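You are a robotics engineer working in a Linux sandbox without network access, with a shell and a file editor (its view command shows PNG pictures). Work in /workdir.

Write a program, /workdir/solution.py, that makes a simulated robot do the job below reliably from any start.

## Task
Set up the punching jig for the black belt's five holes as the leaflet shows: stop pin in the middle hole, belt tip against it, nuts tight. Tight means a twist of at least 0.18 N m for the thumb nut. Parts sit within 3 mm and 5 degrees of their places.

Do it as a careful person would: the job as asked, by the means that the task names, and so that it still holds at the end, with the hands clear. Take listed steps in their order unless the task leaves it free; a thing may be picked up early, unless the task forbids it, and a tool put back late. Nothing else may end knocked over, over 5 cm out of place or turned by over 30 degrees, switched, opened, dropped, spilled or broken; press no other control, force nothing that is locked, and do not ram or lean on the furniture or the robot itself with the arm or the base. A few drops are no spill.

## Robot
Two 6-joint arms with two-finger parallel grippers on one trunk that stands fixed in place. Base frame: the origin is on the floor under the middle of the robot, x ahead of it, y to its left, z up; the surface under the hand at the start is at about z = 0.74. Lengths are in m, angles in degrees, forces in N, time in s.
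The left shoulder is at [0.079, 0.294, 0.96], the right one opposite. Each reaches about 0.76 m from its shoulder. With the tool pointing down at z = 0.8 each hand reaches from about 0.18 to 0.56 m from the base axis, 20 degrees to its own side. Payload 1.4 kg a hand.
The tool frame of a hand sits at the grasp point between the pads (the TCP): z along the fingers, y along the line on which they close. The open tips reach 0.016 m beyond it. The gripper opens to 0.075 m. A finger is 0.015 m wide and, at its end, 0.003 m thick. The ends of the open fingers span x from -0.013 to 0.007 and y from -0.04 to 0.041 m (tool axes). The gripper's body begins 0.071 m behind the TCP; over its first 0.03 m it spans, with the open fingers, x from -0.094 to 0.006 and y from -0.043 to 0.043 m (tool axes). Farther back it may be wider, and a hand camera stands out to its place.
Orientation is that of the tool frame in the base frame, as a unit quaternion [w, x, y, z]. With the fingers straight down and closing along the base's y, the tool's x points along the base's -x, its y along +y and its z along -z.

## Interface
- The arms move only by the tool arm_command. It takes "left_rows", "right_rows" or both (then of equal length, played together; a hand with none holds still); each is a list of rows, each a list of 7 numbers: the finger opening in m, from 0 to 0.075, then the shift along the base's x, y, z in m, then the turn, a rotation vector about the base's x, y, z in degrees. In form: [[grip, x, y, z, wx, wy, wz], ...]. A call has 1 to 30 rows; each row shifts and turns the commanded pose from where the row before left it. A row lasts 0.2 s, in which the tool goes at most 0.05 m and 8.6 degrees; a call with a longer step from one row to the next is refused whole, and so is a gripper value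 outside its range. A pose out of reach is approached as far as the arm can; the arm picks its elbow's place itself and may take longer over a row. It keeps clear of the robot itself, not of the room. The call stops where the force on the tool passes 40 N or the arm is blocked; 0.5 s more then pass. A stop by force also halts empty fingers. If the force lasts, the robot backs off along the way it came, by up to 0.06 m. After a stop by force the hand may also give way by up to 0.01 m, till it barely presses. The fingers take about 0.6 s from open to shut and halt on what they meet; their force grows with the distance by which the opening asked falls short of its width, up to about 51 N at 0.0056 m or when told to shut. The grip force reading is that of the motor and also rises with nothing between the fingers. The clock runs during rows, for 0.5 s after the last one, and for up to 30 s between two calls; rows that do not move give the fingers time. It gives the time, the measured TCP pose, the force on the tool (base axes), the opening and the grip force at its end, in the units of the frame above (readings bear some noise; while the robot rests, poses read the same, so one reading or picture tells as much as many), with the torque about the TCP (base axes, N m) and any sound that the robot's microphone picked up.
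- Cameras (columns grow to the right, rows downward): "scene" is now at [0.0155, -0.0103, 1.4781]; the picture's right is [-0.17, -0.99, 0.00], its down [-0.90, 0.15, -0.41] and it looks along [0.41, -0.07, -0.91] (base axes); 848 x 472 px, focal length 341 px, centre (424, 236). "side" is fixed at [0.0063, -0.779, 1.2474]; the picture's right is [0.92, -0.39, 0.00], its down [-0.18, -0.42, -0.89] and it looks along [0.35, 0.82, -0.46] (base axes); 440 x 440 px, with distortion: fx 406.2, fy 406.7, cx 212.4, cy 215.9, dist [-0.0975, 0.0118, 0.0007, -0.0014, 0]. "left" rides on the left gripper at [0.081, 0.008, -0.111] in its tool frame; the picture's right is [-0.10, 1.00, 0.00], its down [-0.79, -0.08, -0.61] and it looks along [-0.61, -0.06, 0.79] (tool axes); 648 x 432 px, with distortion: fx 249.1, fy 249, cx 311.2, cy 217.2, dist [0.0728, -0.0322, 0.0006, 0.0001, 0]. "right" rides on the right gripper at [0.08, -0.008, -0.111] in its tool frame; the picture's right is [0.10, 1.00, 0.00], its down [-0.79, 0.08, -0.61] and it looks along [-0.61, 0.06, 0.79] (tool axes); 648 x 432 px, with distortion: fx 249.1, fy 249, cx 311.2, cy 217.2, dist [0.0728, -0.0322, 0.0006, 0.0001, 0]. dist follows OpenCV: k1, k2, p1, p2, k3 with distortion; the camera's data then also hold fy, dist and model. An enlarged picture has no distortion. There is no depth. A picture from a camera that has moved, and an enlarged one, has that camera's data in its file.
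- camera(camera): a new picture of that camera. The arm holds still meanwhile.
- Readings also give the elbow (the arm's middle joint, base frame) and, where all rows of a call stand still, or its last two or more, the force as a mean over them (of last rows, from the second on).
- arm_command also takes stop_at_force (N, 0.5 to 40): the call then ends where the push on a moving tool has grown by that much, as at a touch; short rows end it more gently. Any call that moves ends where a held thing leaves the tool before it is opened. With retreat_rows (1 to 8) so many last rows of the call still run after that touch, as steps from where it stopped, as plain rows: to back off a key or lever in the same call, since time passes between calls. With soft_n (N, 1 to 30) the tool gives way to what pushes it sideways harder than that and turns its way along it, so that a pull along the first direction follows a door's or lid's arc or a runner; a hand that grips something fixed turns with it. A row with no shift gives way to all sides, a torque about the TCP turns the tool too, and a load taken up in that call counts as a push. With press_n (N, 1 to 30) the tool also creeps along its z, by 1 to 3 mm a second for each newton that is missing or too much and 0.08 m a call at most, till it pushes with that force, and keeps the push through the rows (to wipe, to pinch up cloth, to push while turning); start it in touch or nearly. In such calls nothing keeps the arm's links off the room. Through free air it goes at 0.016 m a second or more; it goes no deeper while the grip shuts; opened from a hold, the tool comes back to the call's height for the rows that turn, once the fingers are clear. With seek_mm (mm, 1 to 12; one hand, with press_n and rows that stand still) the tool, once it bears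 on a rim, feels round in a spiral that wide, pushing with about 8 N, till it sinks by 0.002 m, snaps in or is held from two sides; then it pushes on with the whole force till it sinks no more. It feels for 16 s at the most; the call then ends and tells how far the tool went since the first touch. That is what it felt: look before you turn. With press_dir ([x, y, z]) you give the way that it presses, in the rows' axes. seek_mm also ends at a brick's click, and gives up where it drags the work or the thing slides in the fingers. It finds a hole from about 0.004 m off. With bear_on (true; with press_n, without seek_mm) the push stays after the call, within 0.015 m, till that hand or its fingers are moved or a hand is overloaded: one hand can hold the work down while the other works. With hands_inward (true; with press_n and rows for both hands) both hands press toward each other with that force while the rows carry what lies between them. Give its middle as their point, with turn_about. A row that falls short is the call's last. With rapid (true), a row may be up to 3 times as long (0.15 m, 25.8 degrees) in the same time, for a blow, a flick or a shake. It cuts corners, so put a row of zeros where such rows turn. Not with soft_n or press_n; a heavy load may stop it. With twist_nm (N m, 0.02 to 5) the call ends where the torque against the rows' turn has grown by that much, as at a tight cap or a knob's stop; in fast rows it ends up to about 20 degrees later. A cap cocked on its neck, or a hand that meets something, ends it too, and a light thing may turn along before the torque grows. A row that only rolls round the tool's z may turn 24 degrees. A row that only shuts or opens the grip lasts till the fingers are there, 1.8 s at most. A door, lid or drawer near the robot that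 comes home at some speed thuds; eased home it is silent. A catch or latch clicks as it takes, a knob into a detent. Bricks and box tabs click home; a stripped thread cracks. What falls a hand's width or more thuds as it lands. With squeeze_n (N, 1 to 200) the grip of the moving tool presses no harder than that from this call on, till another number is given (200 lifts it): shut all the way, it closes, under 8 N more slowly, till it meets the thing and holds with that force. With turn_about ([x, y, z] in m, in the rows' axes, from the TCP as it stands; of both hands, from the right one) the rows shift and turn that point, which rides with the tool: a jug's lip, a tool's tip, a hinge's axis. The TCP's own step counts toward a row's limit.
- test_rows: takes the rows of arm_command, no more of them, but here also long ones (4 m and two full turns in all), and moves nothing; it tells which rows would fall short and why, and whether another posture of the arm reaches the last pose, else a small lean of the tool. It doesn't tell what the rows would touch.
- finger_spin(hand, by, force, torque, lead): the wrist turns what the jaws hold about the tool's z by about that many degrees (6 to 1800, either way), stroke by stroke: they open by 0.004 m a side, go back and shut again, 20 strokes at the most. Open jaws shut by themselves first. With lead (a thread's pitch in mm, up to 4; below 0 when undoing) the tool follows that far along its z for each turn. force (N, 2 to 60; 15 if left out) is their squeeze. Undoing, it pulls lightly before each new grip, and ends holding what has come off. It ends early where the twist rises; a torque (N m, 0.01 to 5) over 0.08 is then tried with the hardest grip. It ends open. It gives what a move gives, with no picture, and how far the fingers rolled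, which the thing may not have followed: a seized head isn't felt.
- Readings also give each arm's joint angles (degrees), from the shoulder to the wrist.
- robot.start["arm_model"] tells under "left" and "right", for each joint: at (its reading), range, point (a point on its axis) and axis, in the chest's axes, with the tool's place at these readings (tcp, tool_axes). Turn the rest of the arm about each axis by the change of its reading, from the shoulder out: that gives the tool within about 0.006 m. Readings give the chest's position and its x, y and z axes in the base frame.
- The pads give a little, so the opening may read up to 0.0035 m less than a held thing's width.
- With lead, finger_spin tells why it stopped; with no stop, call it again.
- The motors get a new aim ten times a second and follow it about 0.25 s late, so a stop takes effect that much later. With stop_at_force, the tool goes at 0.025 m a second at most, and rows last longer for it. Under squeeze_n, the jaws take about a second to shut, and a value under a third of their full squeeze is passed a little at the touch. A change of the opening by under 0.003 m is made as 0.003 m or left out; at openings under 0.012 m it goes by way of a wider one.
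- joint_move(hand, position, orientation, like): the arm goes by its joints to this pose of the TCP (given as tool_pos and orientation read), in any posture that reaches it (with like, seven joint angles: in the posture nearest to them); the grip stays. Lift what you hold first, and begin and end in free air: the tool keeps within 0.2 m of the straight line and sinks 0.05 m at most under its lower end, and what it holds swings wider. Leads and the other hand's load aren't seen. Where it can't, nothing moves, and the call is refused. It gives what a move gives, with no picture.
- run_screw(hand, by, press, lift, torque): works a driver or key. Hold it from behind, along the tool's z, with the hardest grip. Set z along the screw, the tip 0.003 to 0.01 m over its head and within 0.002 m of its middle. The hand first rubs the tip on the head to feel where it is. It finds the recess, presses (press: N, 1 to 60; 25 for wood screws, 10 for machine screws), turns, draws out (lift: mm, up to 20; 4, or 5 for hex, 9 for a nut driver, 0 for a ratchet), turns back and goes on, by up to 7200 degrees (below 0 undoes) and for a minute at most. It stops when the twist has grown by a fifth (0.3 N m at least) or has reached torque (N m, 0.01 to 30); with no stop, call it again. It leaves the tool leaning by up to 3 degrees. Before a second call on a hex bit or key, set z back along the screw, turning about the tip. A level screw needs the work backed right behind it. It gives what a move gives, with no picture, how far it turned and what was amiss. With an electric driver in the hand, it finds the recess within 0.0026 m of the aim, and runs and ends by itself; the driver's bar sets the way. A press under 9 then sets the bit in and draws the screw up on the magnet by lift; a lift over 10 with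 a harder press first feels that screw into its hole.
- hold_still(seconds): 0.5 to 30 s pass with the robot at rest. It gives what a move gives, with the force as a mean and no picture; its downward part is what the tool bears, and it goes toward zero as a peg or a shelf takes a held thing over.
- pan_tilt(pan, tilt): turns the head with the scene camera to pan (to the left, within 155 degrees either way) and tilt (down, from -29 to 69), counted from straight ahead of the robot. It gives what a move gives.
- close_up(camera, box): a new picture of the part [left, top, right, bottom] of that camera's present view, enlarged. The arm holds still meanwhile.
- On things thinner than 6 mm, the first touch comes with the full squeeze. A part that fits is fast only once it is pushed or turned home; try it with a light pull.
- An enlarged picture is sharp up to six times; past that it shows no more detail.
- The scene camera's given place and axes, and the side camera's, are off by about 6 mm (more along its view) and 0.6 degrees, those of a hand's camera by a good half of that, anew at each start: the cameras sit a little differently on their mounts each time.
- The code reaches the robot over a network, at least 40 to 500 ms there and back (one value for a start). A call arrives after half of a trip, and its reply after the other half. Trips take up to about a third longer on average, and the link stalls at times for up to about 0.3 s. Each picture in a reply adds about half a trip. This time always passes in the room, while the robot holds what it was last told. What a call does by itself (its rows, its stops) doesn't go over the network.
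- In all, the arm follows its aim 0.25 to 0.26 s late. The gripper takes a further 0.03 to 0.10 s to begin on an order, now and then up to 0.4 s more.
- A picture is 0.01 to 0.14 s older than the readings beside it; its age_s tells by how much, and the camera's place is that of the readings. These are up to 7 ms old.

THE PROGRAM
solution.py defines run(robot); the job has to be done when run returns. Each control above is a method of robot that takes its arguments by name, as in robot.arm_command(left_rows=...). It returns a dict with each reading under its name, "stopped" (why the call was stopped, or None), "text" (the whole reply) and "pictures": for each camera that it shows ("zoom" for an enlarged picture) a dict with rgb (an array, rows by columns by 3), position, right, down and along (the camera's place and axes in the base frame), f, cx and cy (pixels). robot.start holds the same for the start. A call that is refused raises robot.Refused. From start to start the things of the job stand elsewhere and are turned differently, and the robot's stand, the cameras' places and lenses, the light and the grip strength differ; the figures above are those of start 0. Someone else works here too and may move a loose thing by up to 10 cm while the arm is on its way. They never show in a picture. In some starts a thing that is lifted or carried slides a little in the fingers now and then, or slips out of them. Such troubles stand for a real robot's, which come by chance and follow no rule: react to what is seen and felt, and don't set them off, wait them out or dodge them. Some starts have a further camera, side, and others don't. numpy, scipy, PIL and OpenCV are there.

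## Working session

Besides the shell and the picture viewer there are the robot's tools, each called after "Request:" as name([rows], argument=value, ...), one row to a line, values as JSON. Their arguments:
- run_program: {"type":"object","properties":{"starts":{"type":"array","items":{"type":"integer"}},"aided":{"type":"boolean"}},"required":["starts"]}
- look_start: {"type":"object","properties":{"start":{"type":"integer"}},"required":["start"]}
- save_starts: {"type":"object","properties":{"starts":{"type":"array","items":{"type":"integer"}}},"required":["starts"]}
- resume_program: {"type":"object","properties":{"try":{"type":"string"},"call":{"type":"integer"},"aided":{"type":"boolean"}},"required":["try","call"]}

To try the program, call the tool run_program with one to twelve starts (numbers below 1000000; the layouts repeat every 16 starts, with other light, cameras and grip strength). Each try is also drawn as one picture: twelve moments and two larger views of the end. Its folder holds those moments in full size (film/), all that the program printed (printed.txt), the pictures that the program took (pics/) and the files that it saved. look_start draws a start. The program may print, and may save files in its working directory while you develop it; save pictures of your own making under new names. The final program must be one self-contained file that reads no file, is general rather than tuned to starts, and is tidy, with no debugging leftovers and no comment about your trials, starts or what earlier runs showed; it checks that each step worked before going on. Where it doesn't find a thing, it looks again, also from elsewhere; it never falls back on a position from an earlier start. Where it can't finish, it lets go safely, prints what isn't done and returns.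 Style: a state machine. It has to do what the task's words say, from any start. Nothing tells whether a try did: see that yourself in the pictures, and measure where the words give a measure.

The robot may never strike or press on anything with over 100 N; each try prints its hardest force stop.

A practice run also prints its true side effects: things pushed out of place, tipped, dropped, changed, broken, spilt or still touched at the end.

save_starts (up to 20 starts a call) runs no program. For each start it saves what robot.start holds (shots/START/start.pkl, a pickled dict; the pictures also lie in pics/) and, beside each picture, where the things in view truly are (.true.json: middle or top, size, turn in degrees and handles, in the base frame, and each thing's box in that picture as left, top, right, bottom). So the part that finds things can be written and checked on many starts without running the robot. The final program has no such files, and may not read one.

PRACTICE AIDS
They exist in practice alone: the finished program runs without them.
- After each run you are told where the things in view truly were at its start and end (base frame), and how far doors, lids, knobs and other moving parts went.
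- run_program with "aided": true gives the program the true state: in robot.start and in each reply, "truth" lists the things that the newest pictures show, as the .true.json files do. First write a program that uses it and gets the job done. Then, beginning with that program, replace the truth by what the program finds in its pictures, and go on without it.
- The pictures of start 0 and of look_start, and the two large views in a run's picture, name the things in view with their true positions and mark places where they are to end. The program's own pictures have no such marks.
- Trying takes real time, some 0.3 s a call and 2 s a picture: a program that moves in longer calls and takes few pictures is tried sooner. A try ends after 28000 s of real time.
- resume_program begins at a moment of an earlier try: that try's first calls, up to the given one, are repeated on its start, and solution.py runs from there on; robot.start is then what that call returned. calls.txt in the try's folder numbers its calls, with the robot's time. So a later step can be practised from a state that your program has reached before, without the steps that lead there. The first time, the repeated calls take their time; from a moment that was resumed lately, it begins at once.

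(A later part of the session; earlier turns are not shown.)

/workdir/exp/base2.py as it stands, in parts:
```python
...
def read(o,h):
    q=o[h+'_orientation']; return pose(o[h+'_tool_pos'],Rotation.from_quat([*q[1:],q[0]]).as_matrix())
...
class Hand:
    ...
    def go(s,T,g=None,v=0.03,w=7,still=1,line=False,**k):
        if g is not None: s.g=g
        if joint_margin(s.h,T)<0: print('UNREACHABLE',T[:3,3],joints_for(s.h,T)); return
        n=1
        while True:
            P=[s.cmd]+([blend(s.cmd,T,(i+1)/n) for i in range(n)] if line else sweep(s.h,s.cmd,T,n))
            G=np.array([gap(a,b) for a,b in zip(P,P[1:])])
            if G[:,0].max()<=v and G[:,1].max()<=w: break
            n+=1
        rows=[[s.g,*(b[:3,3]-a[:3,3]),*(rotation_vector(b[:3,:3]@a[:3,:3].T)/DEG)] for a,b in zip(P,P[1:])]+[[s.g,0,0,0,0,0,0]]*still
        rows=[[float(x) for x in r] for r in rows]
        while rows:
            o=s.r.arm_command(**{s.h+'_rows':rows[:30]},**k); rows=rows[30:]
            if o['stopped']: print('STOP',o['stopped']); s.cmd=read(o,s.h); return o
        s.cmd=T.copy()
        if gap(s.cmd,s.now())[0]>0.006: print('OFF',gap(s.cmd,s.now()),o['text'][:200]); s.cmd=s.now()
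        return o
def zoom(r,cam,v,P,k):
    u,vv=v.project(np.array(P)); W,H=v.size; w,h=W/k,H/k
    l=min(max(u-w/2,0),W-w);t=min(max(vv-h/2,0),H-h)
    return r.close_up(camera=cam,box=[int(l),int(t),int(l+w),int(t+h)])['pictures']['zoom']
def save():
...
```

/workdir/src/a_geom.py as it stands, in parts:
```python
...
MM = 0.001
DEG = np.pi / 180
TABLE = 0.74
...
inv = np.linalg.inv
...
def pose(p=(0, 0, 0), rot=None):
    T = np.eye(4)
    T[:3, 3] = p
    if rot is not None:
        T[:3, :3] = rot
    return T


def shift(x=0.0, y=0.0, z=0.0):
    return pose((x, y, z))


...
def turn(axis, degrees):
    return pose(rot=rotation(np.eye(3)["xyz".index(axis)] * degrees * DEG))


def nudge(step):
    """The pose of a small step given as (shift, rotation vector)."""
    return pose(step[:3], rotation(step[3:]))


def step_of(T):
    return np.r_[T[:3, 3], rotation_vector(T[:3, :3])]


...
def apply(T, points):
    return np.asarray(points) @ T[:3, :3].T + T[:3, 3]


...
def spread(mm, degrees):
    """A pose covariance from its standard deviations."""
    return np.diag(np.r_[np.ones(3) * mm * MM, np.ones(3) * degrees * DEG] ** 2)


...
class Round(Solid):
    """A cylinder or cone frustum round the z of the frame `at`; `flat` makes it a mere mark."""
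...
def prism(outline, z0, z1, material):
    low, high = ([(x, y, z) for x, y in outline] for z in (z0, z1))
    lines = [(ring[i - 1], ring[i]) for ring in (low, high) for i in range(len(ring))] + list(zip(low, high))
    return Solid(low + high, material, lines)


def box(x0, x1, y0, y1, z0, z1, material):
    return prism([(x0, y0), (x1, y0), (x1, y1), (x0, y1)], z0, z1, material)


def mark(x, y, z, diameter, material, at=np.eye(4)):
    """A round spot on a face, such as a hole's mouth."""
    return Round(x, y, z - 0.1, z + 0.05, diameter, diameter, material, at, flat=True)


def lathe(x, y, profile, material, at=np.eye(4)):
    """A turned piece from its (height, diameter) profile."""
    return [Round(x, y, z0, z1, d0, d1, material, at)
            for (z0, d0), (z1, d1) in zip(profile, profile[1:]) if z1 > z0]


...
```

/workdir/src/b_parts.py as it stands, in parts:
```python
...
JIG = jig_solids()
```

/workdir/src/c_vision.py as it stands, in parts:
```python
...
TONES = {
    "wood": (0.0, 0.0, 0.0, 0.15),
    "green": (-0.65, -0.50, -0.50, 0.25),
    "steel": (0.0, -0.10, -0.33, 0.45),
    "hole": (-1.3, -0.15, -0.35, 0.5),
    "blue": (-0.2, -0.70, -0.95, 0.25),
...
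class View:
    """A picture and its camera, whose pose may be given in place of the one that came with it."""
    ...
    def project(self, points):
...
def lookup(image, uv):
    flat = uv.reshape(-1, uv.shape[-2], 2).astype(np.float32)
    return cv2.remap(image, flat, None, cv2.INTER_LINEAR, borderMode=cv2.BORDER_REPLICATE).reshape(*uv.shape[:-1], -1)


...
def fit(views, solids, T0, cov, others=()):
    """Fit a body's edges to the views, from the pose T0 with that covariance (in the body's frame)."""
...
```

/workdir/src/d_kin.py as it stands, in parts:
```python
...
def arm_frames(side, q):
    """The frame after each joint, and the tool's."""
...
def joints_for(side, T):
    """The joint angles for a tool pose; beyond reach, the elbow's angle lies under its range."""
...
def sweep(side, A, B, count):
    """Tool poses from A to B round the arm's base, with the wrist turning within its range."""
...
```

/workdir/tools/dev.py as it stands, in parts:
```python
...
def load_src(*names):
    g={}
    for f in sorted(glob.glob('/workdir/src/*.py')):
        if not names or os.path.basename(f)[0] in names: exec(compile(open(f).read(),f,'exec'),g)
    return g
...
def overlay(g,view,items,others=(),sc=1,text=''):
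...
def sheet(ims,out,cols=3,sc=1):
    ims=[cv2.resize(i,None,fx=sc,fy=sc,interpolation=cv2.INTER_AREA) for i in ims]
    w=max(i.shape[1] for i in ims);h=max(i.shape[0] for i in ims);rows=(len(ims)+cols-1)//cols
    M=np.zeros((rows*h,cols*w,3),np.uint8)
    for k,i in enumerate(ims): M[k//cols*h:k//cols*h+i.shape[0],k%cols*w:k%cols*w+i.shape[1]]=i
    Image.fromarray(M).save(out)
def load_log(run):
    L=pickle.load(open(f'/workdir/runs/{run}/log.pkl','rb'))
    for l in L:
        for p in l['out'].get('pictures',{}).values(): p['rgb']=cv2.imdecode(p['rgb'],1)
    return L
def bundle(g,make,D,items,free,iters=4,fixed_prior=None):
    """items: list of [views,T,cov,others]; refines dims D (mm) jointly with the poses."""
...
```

Request:
run_program(starts=[1])

```text
start 1: the program ran to its end; ended at 172 s after 85 calls; force stops 0; side effects: none; picture: runs/007_start1/film.png
truly, at the start (base frame, m): punching pad middle [0.584, 0.36, 0.745], turned 162.0 degrees; stop pin middle [0.381, -0.285, 0.748], turned 100.0 degrees; pointed belt blank middle [0.312, -0.048, 0.77], turned -71.0 degrees; punch guide middle [0.291, 0.204, 0.754], turned 70.0 degrees; drive punch middle [0.52, -0.233, 0.782], turned -90.0 degrees; drive punch middle [0.52, -0.269, 0.782], turned -90.0 degrees; drive punch middle [0.52, -0.305, 0.782], turned -90.0 degrees; drive punch middle [0.52, -0.341, 0.782], turned -90.0 degrees; drive punch middle [0.52, -0.377, 0.782], turned -90.0 degrees; striking bar middle [0.508, 0.242, 0.749], turned 180.0 degrees; thumb nut middle [0.348, -0.248, 0.747], turned 101.0 degrees; thumb nut middle [0.284, -0.227, 0.747], turned -111.0 degrees; brass buckle prong middle [0.332, -0.554, 0.751], turned to -0.0 degrees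 (shut 0.0, open 75.0); brass buckle middle [0.337, -0.598, 0.744], turned -84.0 degrees; belt keeper middle [0.455, -0.57, 0.747], turned -75.0 degrees; leather washer middle [0.335, 0.433, 0.745], turned -90.0 degrees
truly, at the end (base frame, m): punching pad middle [0.584, 0.36, 0.745], turned 162.0 degrees; stop pin middle [0.381, -0.285, 0.748], turned 100.0 degrees; pointed belt blank middle [0.312, -0.048, 0.77], turned -71.0 degrees; punch guide middle [0.291, 0.204, 0.754], turned 70.0 degrees; drive punch middle [0.52, -0.233, 0.782], turned -90.0 degrees; drive punch middle [0.52, -0.269, 0.782], turned -90.0 degrees; drive punch middle [0.52, -0.305, 0.782], turned -90.0 degrees; drive punch middle [0.52, -0.341, 0.782], turned -90.0 degrees; drive punch middle [0.52, -0.377, 0.782], turned -90.0 degrees; striking bar middle [0.508, 0.242, 0.749], turned 180.0 degrees; thumb nut middle [0.348, -0.248, 0.747], turned 101.0 degrees; thumb nut middle [0.284, -0.227, 0.747], turned -111.0 degrees; brass buckle prong middle [0.332, -0.554, 0.751], turned to -0.0 degrees (shut 0.0, open 75.0); leather washer middle [0.335, 0.497, 0.745], turned -90.0 degrees; leather washer middle [0.335, 0.561, 0.745], turned -90.0 degrees; leather washer middle [0.335, 0.433, 0.745], turned -90.0 degrees
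truly, parts that move: brass buckle prong turns from 0 (shut) to 75 (open) degrees: -0 at the start, -0 to -0 on the way, -0 at the end
12.856577678722203
12.387553065490025
UNREACHABLE [0.57820194 0.36947969 0.8548531 ] [  7.88516981  72.3024228   17.69432823  82.89196699 -13.24531497
 -56.79064814]
OFF (np.float64(0.006191122676865622), np.float64(27.33689474742626)) clock: 106.2
left_tool_pos: [0.2055, 0.5022, 0.9782]
left_orientation: [-0.041, -0.115, 0.992, -0.026]
left_ft_force: [-1.1, 0.2, 0.2]
left_torque: [-0.01, 0.03, -0.03]
left_grip_width: 0.0748
left_gr
UNREACHABLE [ 0.2  -0.55  1.04] [-58.02730499  14.05542567  74.95934209  90.98523224  -0.
  18.02730499]
```

```bash
cd /workdir; cat > /tmp/t.py <<'E'
import sys,time; sys.path.insert(0,'/workdir/tools')
from dev import *
L=load_log('007_start1')
Z=[(i,l) for i,l in enumerate(L) if l['name']=='close_up']
ims=[]
for i,l in Z:
    im=l['out']['pictures']['zoom']['rgb'].copy(); cv2.putText(im,str(i),(5,25),0,0.9,(255,0,255),2); ims.append(im)
sheet([(255*(im/255.)**0.6).astype(np.uint8) for im in ims[1:5]],'/tmp/m.png',2,0.8)
sheet(ims[5:],'/tmp/n.png',6,0.5)
for l in L:
    if l['name']=='arm_command' and 105<l['out']['clock']<107: print(l['out']['text'][-900:],len(l['args']['left_rows']))
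E
python3 /tmp/t.py
```

```text
clock: 106.2
left_tool_pos: [0.2055, 0.5022, 0.9782]
left_orientation: [-0.041, -0.115, 0.992, -0.026]
left_ft_force: [-1.1, 0.2, 0.2]
left_torque: [-0.01, 0.03, -0.03]
left_grip_width: 0.0748
left_gripper_force: 0.0
left_joint angles: [-47.9, 7.5, 0.0, 98.1, 79.9, 90.9, -34.7]
left_elbow: [0.0959, 0.3401, 1.222]
right_tool_pos: [0.201, -0.5496, 0.9797]
right_orientation: [0.001, 0.342, 0.94, -0.002]
right_ft_force: [0.2, -0.2, 0.4]
right_torque: [0.02, -0.03, -0.02]
right_grip_width: 0.075
right_gripper_force: 0.0
right_joint angles: [-57.8, 12.1, 0.0, 91.3, 76.5, 90.1, -17.8]
right_elbow: [0.1001, -0.3639, 1.218]
left joints allow a turn about the tool's z of: [80.0, -160.0]
chest position: [-0.0, -0.0, 0.9601]
chest axes: [[1.0, 0.0, 0.0], [0.0, 1.0, 0.0], [0.0, 0.0, 1.0]]
head pan, tilt: [0.1, 57.0] 23
```

View /tmp/m.png

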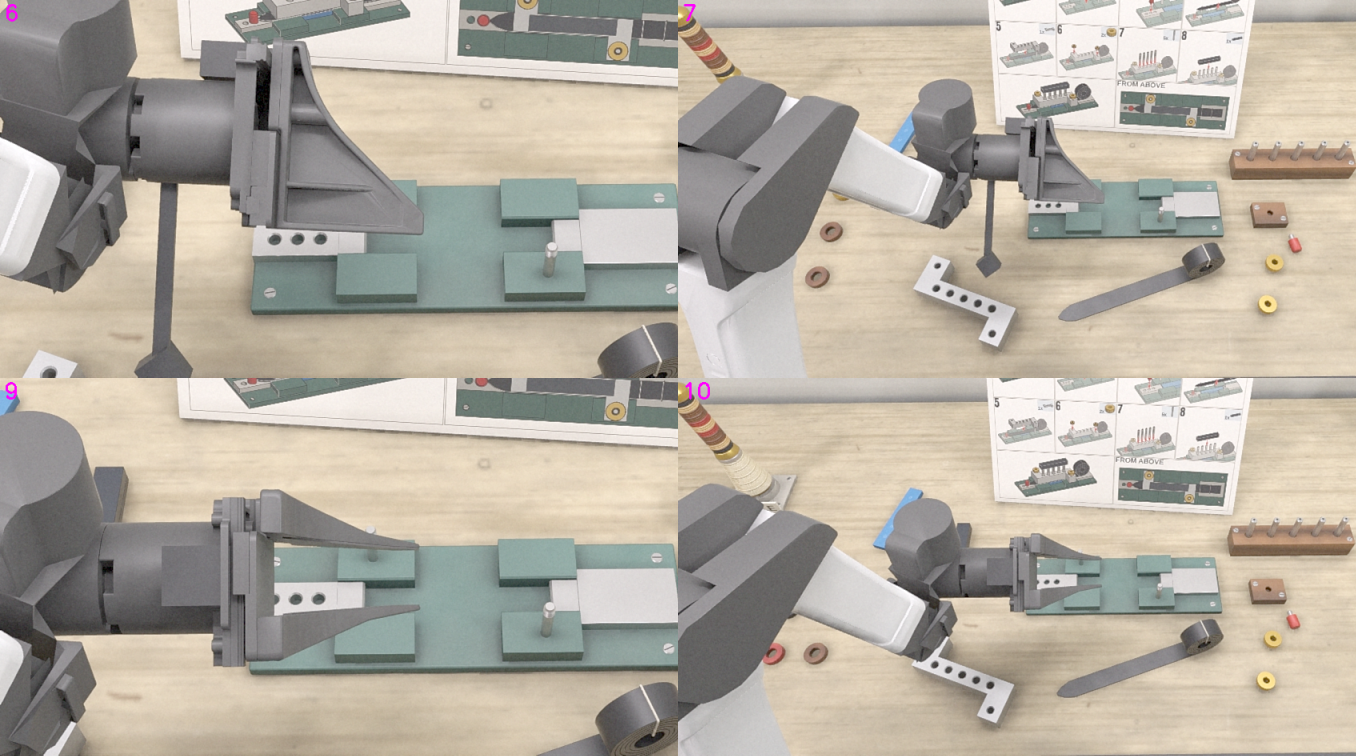

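View /tmp/n.png

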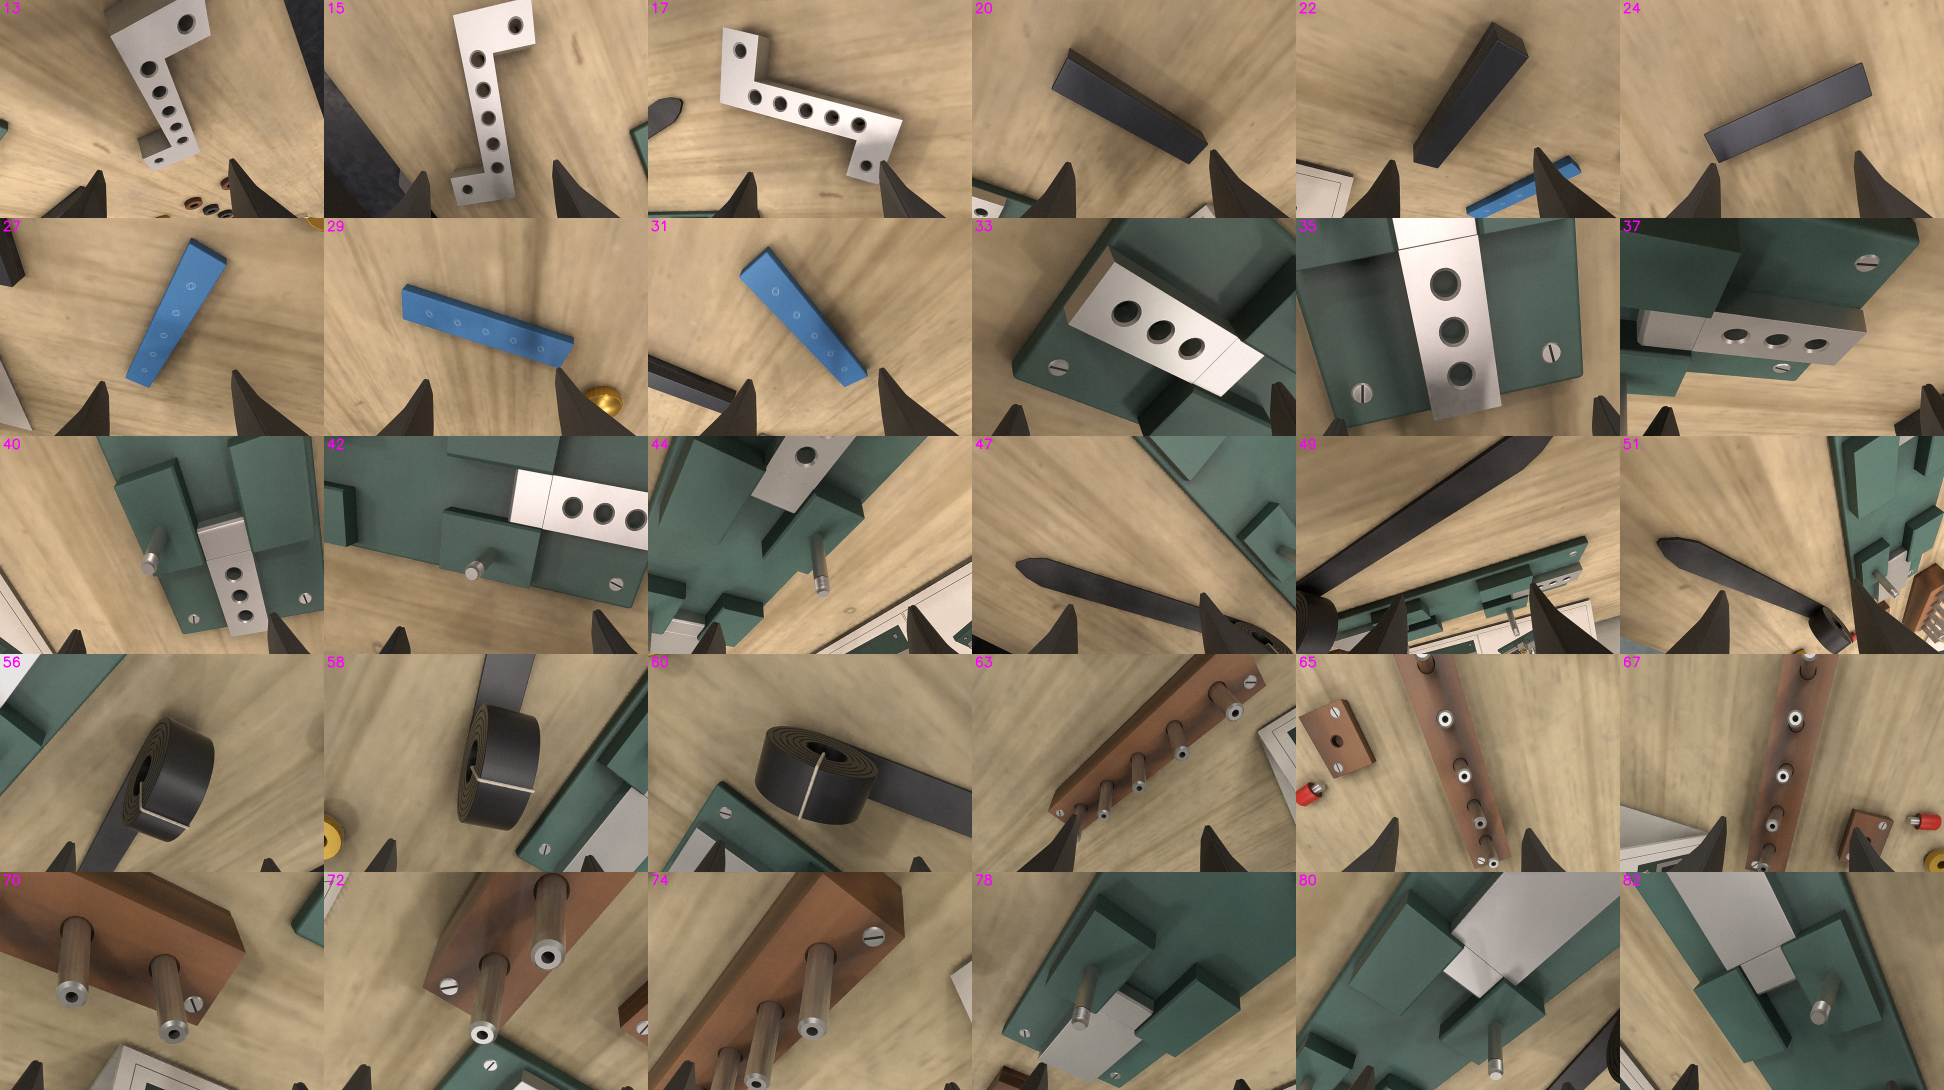

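```bash
cd /workdir; cat > /tmp/k.py <<'E'
import sys,time; sys.path.insert(0,'/workdir/tools')
from dev import *
from scipy.optimize import least_squares
g=load_src(); globals().update(g); exec(open('/workdir/exp/base2.py').read())
np.set_printoptions(precision=2,suppress=True,linewidth=170)
U=np.r_[[MM]*3,[DEG]*3]
def mount(h):
    s=1 if h=='left' else -1
    return pose([0.0805,0.008*s,-0.111],Rotation.from_matrix(np.array([[-0.1*s,1,0],[-0.79,-0.078*s,-0.612],[-0.61,-0.061*s,0.79]]).T).as_matrix())
CAL={}
for (run,h),D in pickle.load(open('/tmp/cal.pkl','rb')).items():
    D=[d for d in D if d['q']>0.62]; Q=[joints_for(h,d['read']) for d in D]
    def res(x):
        out=[step_of(inv(nudge(x[12:18]*U)@arm_frames(h,q+x[:6])[-1])@d['true']@inv(mount(h)@nudge(x[6:12]*U)))/U for d,q in zip(D,Q)]
        return np.r_[(np.array(out)/np.array([.5,.5,.5,.12,.12,.12])).ravel(),x[:6]/2,x[6:12]/np.array([3,3,3,.4,.4,.4]),x[12:18]/np.array([2,2,.3,.02,.02,.02])]
    CAL[run,h]=least_squares(res,np.zeros(18),loss='cauchy').x
def true_tool(run,h,state):
    x=CAL[run,h]; return nudge(x[12:18]*U)@arm_frames(h,joints_for(h,read(state,h))+x[:6])[-1]
def true_mount(run,h): return mount(h)@nudge(CAL[run,h][6:12]*U)
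E
cat > /tmp/t.py <<'E'
exec(open('/tmp/k.py').read())
for k,x in CAL.items(): print(k,x)
L=load_log('007_start1'); T0=shift(0.44,-0.021,TABLE)@turn('z',-90)
Z=[i for i,l in enumerate(L) if l['name']=='close_up']
v=View(L[Z[0]]['out']['pictures']['zoom']); r=fit([v],JIG,T0,spread(8,0.6)); C=T0@inv(r.pose)@v.camera
ims=[]
for i,ax in ((6,1),(9,0)):
    v=View(L[i]['out']['pictures']['zoom'],C); T=true_tool('006_start1','left',L[i]['state'])
    a,b=np.meshgrid(np.arange(-0.135,0.025,0.0002),np.arange(-0.105,0.02,0.0002) if ax==1 else np.arange(-0.0625,0.0625,0.0002))
    P=np.stack([b,0*a,a] if ax==1 else [0*a,b,a],-1); im=lookup(v.rgb,v.project(apply(T,P))); im=(255*(im/255.)**0.6).astype(np.uint8)
    for z in range(-130,25,10): x=int((z+135)*5); im[:,x]=im[:,x]*0.6+np.array([100,0,0]); cv2.putText(im,str(z),(x-10,12),0,0.35,(0,0,255),1)
    for z in (range(-100,20,10) if ax==1 else range(-60,61,10)): y=int((z-b[0,0]*1000)*5); im[y]=im[y]*0.6+np.array([100,0,0]); cv2.putText(im,str(z),(2,y),0,0.35,(0,0,255),1)
    ims.append(im)
sheet(ims,'/tmp/m.png',2,1)
E
python3 /tmp/t.py
```

```text
('006_start1', 'left') [-0.28  0.97  0.61 -0.69  1.31  0.75 -1.3  -0.12 -5.32 -0.02 -0.12 -0.07  5.64 -1.22 -0.08  0.   -0.66 -0.  ]
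('006_start1', 'right') [ 0.4   0.32  0.55 -1.15 -1.32 -2.32 -3.39 -4.84 -3.42 -0.09 -0.11  0.06 -0.43 -1.23 -0.05  0.   -0.42 -0.  ]
('006_start4', 'left') [ 0.31  0.79  0.28 -2.2  -1.17 -1.94  2.9   0.66  0.9   0.09 -0.13 -0.12  0.02  0.61 -0.06  0.   -0.79  0.  ]
('006_start4', 'right') [-0.05  1.39  0.58 -1.76  0.4  -2.32 -0.6   2.96  3.07 -0.05 -0.1  -0.01 15.19 -3.74 -0.07 -0.   -1.48 -0.  ]
('006_start13', 'left') [ 0.3   0.13  0.64  1.45 -0.21 -3.37  1.73 -0.64  0.3   0.12 -0.22 -0.13  4.12 11.38 -0.07  0.92 -0.   -0.  ]
('006_start13', 'right') [ 0.16  1.16 -0.34 -2.12  0.01 -0.79 -0.07  2.17  2.03 -0.24 -0.22 -0.07  1.79 -3.6  -4.36 -0.   -1.03  0.  ]
```

View /tmp/m.png

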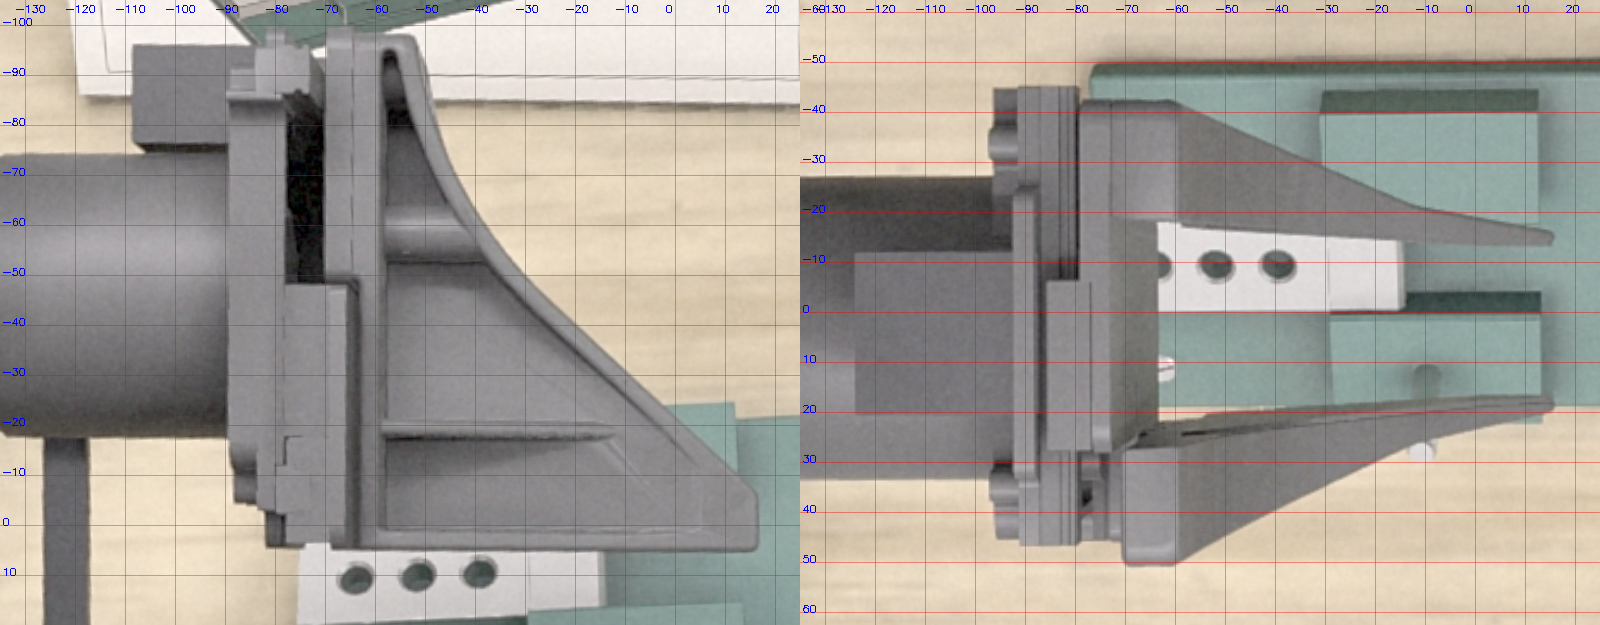

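```bash
cd /workdir
cat > /tmp/t.py <<'E'
exec(open('/tmp/k.py').read())
L=load_log('007_start1'); TONES['finger']=TONES['hand']
def item(i,T,cov=None):
    h=L[i]['args']['camera']; v=View(L[i]['out']['pictures']['zoom'],true_tool('006_start1',h,L[i]['state'])@true_mount('006_start1',h))
    return [[v],T,spread(3,1) if cov is None else cov,()]
def at(x,y,z,yaw): return shift(x,y,z)@turn('z',yaw)
def guide(d):
    s=[box(-75,75,-d['w'],d['w'],-14,d['top'],'steel')]
    for k in(-1,1):
        s+=[box(k*d['l0'],k*75,-k*d['w'],-k*d['l1'],-14,d['top'],'steel'),mark(k*d['sx'],-k*d['sy'],d['top'],d['sd'],'hole')]
    return s+[mark(k*d['p'],0,d['top'],d['hd'],'hole') for k in range(-2,3)]
def slab(m): return lambda d:[box(-d['l'],d['l'],-d['w'],d['w'],-d['h'],d['h'],m)]
def belt(d):
    ol=[(-126,d['t0']),(d['x1'],d['t1']),(d['x2'],12.5),(d['cx'],12.5)]; ol+=[(x,-y) for x,y in ol[::-1]]
    A=shift(d['cx']*MM,0,d['cz']*MM)@turn('x',90)
    return [prism(ol,-30,d['th']-30,'black'),Round(0,0,-d['w'],d['w'],d['D'],d['D'],'black',A)]
def rack(d):
    s=[box(-d['l'],d['l'],-d['w'],d['w'],0,d['h'],'walnut')]
    for k in range(-2,3):
        s+=lathe(36*k,0,[(d['h'],d['D']),(78-d['c'],d['D']),(78,d['D1'])],'steel')+[mark(36*k,0,78,d['d'],'hole')]
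    return s
ims=[]
for make,D,ids,T,free in (
 (guide,dict(w=12,top=14,l0=45,l1=44,sx=60,sy=31,sd=10,p=22,hd=12),(13,15,17),at(.291,.204,.754,70),None),
 (slab('black'),dict(l=56,w=11,h=9),(20,22,24),at(.508,.242,.749,180),['w','h']),
 (slab('blue'),dict(l=65,w=12.5,h=5),(27,29,31),at(.584,.36,.745,162),['w','h']),
 (belt,dict(t0=2,x1=-116,t1=8.5,x2=-104,cx=97,cz=1,th=3.5,w=12.5,D=58),(47,49,51,56,58,60),at(.312,-.048,.77,-71),None),
 (rack,dict(l=98,w=19,h=35,D=10,D1=8,c=1,d=3.5),(63,65,67,70,72,74),at(.52,-.305,.74,-90),None)):
    items=[item(i,T) for i in ids]
    if make is belt:
        for it in items: it.append(30)
        vs=View(L[4]['out']['pictures']['zoom']) if 0 else None
    bundle(g,make,D,items,free or list(D),3)
    for it in items[:3] if make is not belt and make is not rack else items[1::2]:
        print((step_of(inv(T)@it[1])/U)); ims.append(overlay(g,it[0][0],[(make(D),it[1])]))
sheet(ims[:3]+ims[9:],'/tmp/m.png',3,0.85)
E
python3 /tmp/t.py | grep -v '^[01] '
```

```text
2 [0.85 0.47] [0.81 0.46] {'w': 11.95, 'top': 13.84, 'l0': 46.05, 'l1': 43.9, 'sx': 59.86, 'sy': 30.35, 'sd': 10.05, 'p': 22.04, 'hd': 12.43}
[-1.3   7.38 -0.22  0.76 -0.52 -0.39]
[-3.08  5.85 -0.37 -0.08 -0.32 -0.63]
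[-2.66  7.39 -0.95  0.46 -0.25 -0.31]
2 [0.96 0.22] [0.94 0.09] {'w': 10.89, 'h': 9.03}
[ 5.32  0.14 -2.72  0.57  0.3  -0.41]
[ 5.13 -2.29 -3.5  -0.51  1.08 -0.89]
[ 6.57  0.46 -1.86  0.11  0.04 -0.66]
2 [0.97 0.22] [0.94 0.17] {'w': 12.5, 'h': 4.37}
[ 6.12  0.8  -1.36 -0.62 -0.59  0.38]
[ 5.72  1.25 -1.8   0.32 -0.1   0.32]
[ 4.04  1.16 -2.79 -0.26  0.8   0.5 ]
2 [0.86 0.51] [0.8  0.39] {'t0': 2.3, 'x1': -117.63, 't1': 8.22, 'x2': -104.57, 'cx': 97.74, 'cz': 0.25, 'th': 3.17, 'w': 12.55, 'D': 58.67}
[-0.26 -6.14 -0.13 -1.66 -0.07  0.12]
[-2.8  -6.71 -4.24 -0.24 -1.09  0.51]
[-0.5  -5.42 -5.49 -0.06 -1.6  -0.09]
2 [0.85 0.34] [0.79 0.29] {'l': 98.07, 'w': 19.05, 'h': 35.67, 'D': 10.07, 'D1': 7.7, 'c': 1.4, 'd': 3.74}
[ 2.35 -3.97 -0.33  0.3   0.08 -0.09]
[ 1.78 -3.7  -0.73  0.59  0.26 -0.24]
[ 1.63 -3.81 -0.38  0.44 -0.34 -0.02]
```

View /tmp/m.png

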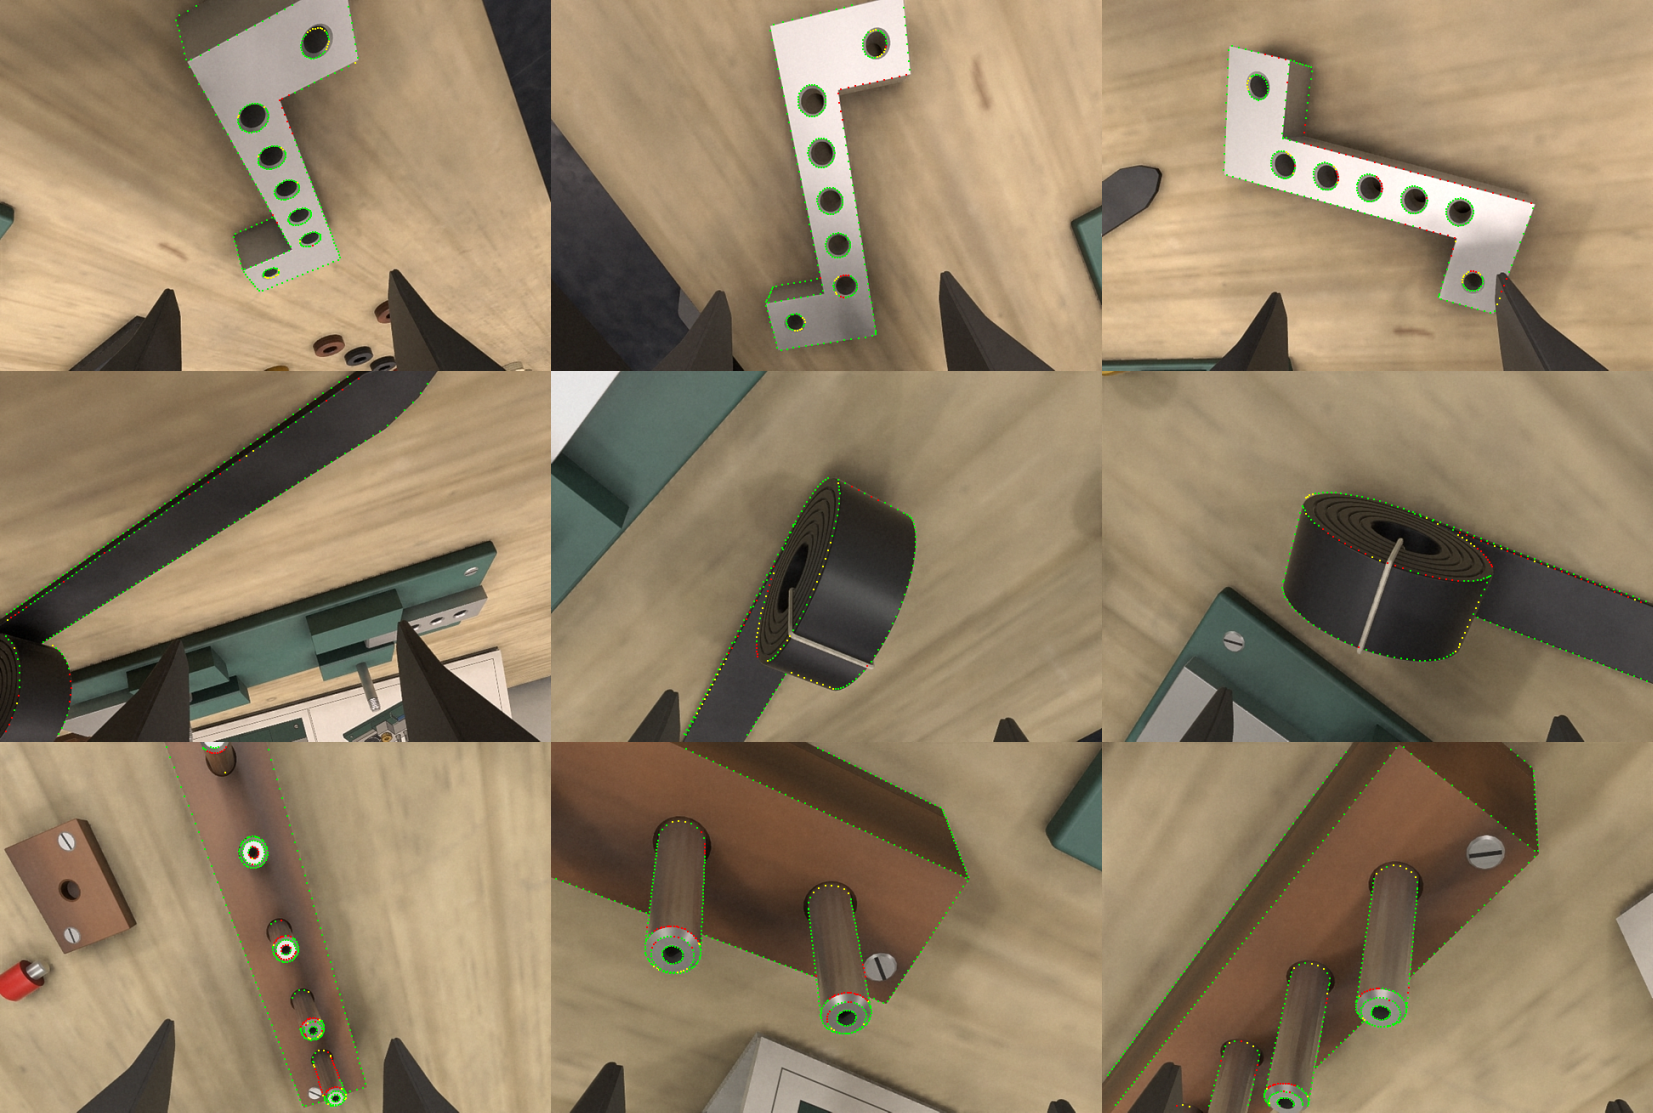

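```bash
cd /workdir
cat > /tmp/t.py <<'E'
exec(open('/tmp/k.py').read())
L=load_log('007_start1')
def crop(i,u,v,r=45): 
    im=L[i]['out']['pictures']['zoom']['rgb'][max(v-r,0):v+r,max(u-r,0):u+r]; return (255*(cv2.resize(im,(360,360),interpolation=cv2.INTER_CUBIC)/255.)**0.8).astype(np.uint8)
P=pic('runs/005_start1/pics/084')['rgb']
ims=[crop(13,372,50),crop(15,383,52),crop(15,318,180),crop(35,260,225,55),crop(44,348,285,50),crop(80,398,375,50),crop(40,425,185,60),crop(78,305,275,60),cv2.resize(P[100:220,315:435],(360,360)),cv2.resize(P[175:295,200:320],(360,360))]
sheet(ims,'/tmp/m.png',5,0.9)
E
python3 /tmp/t.py
```

```text
(no output)
```

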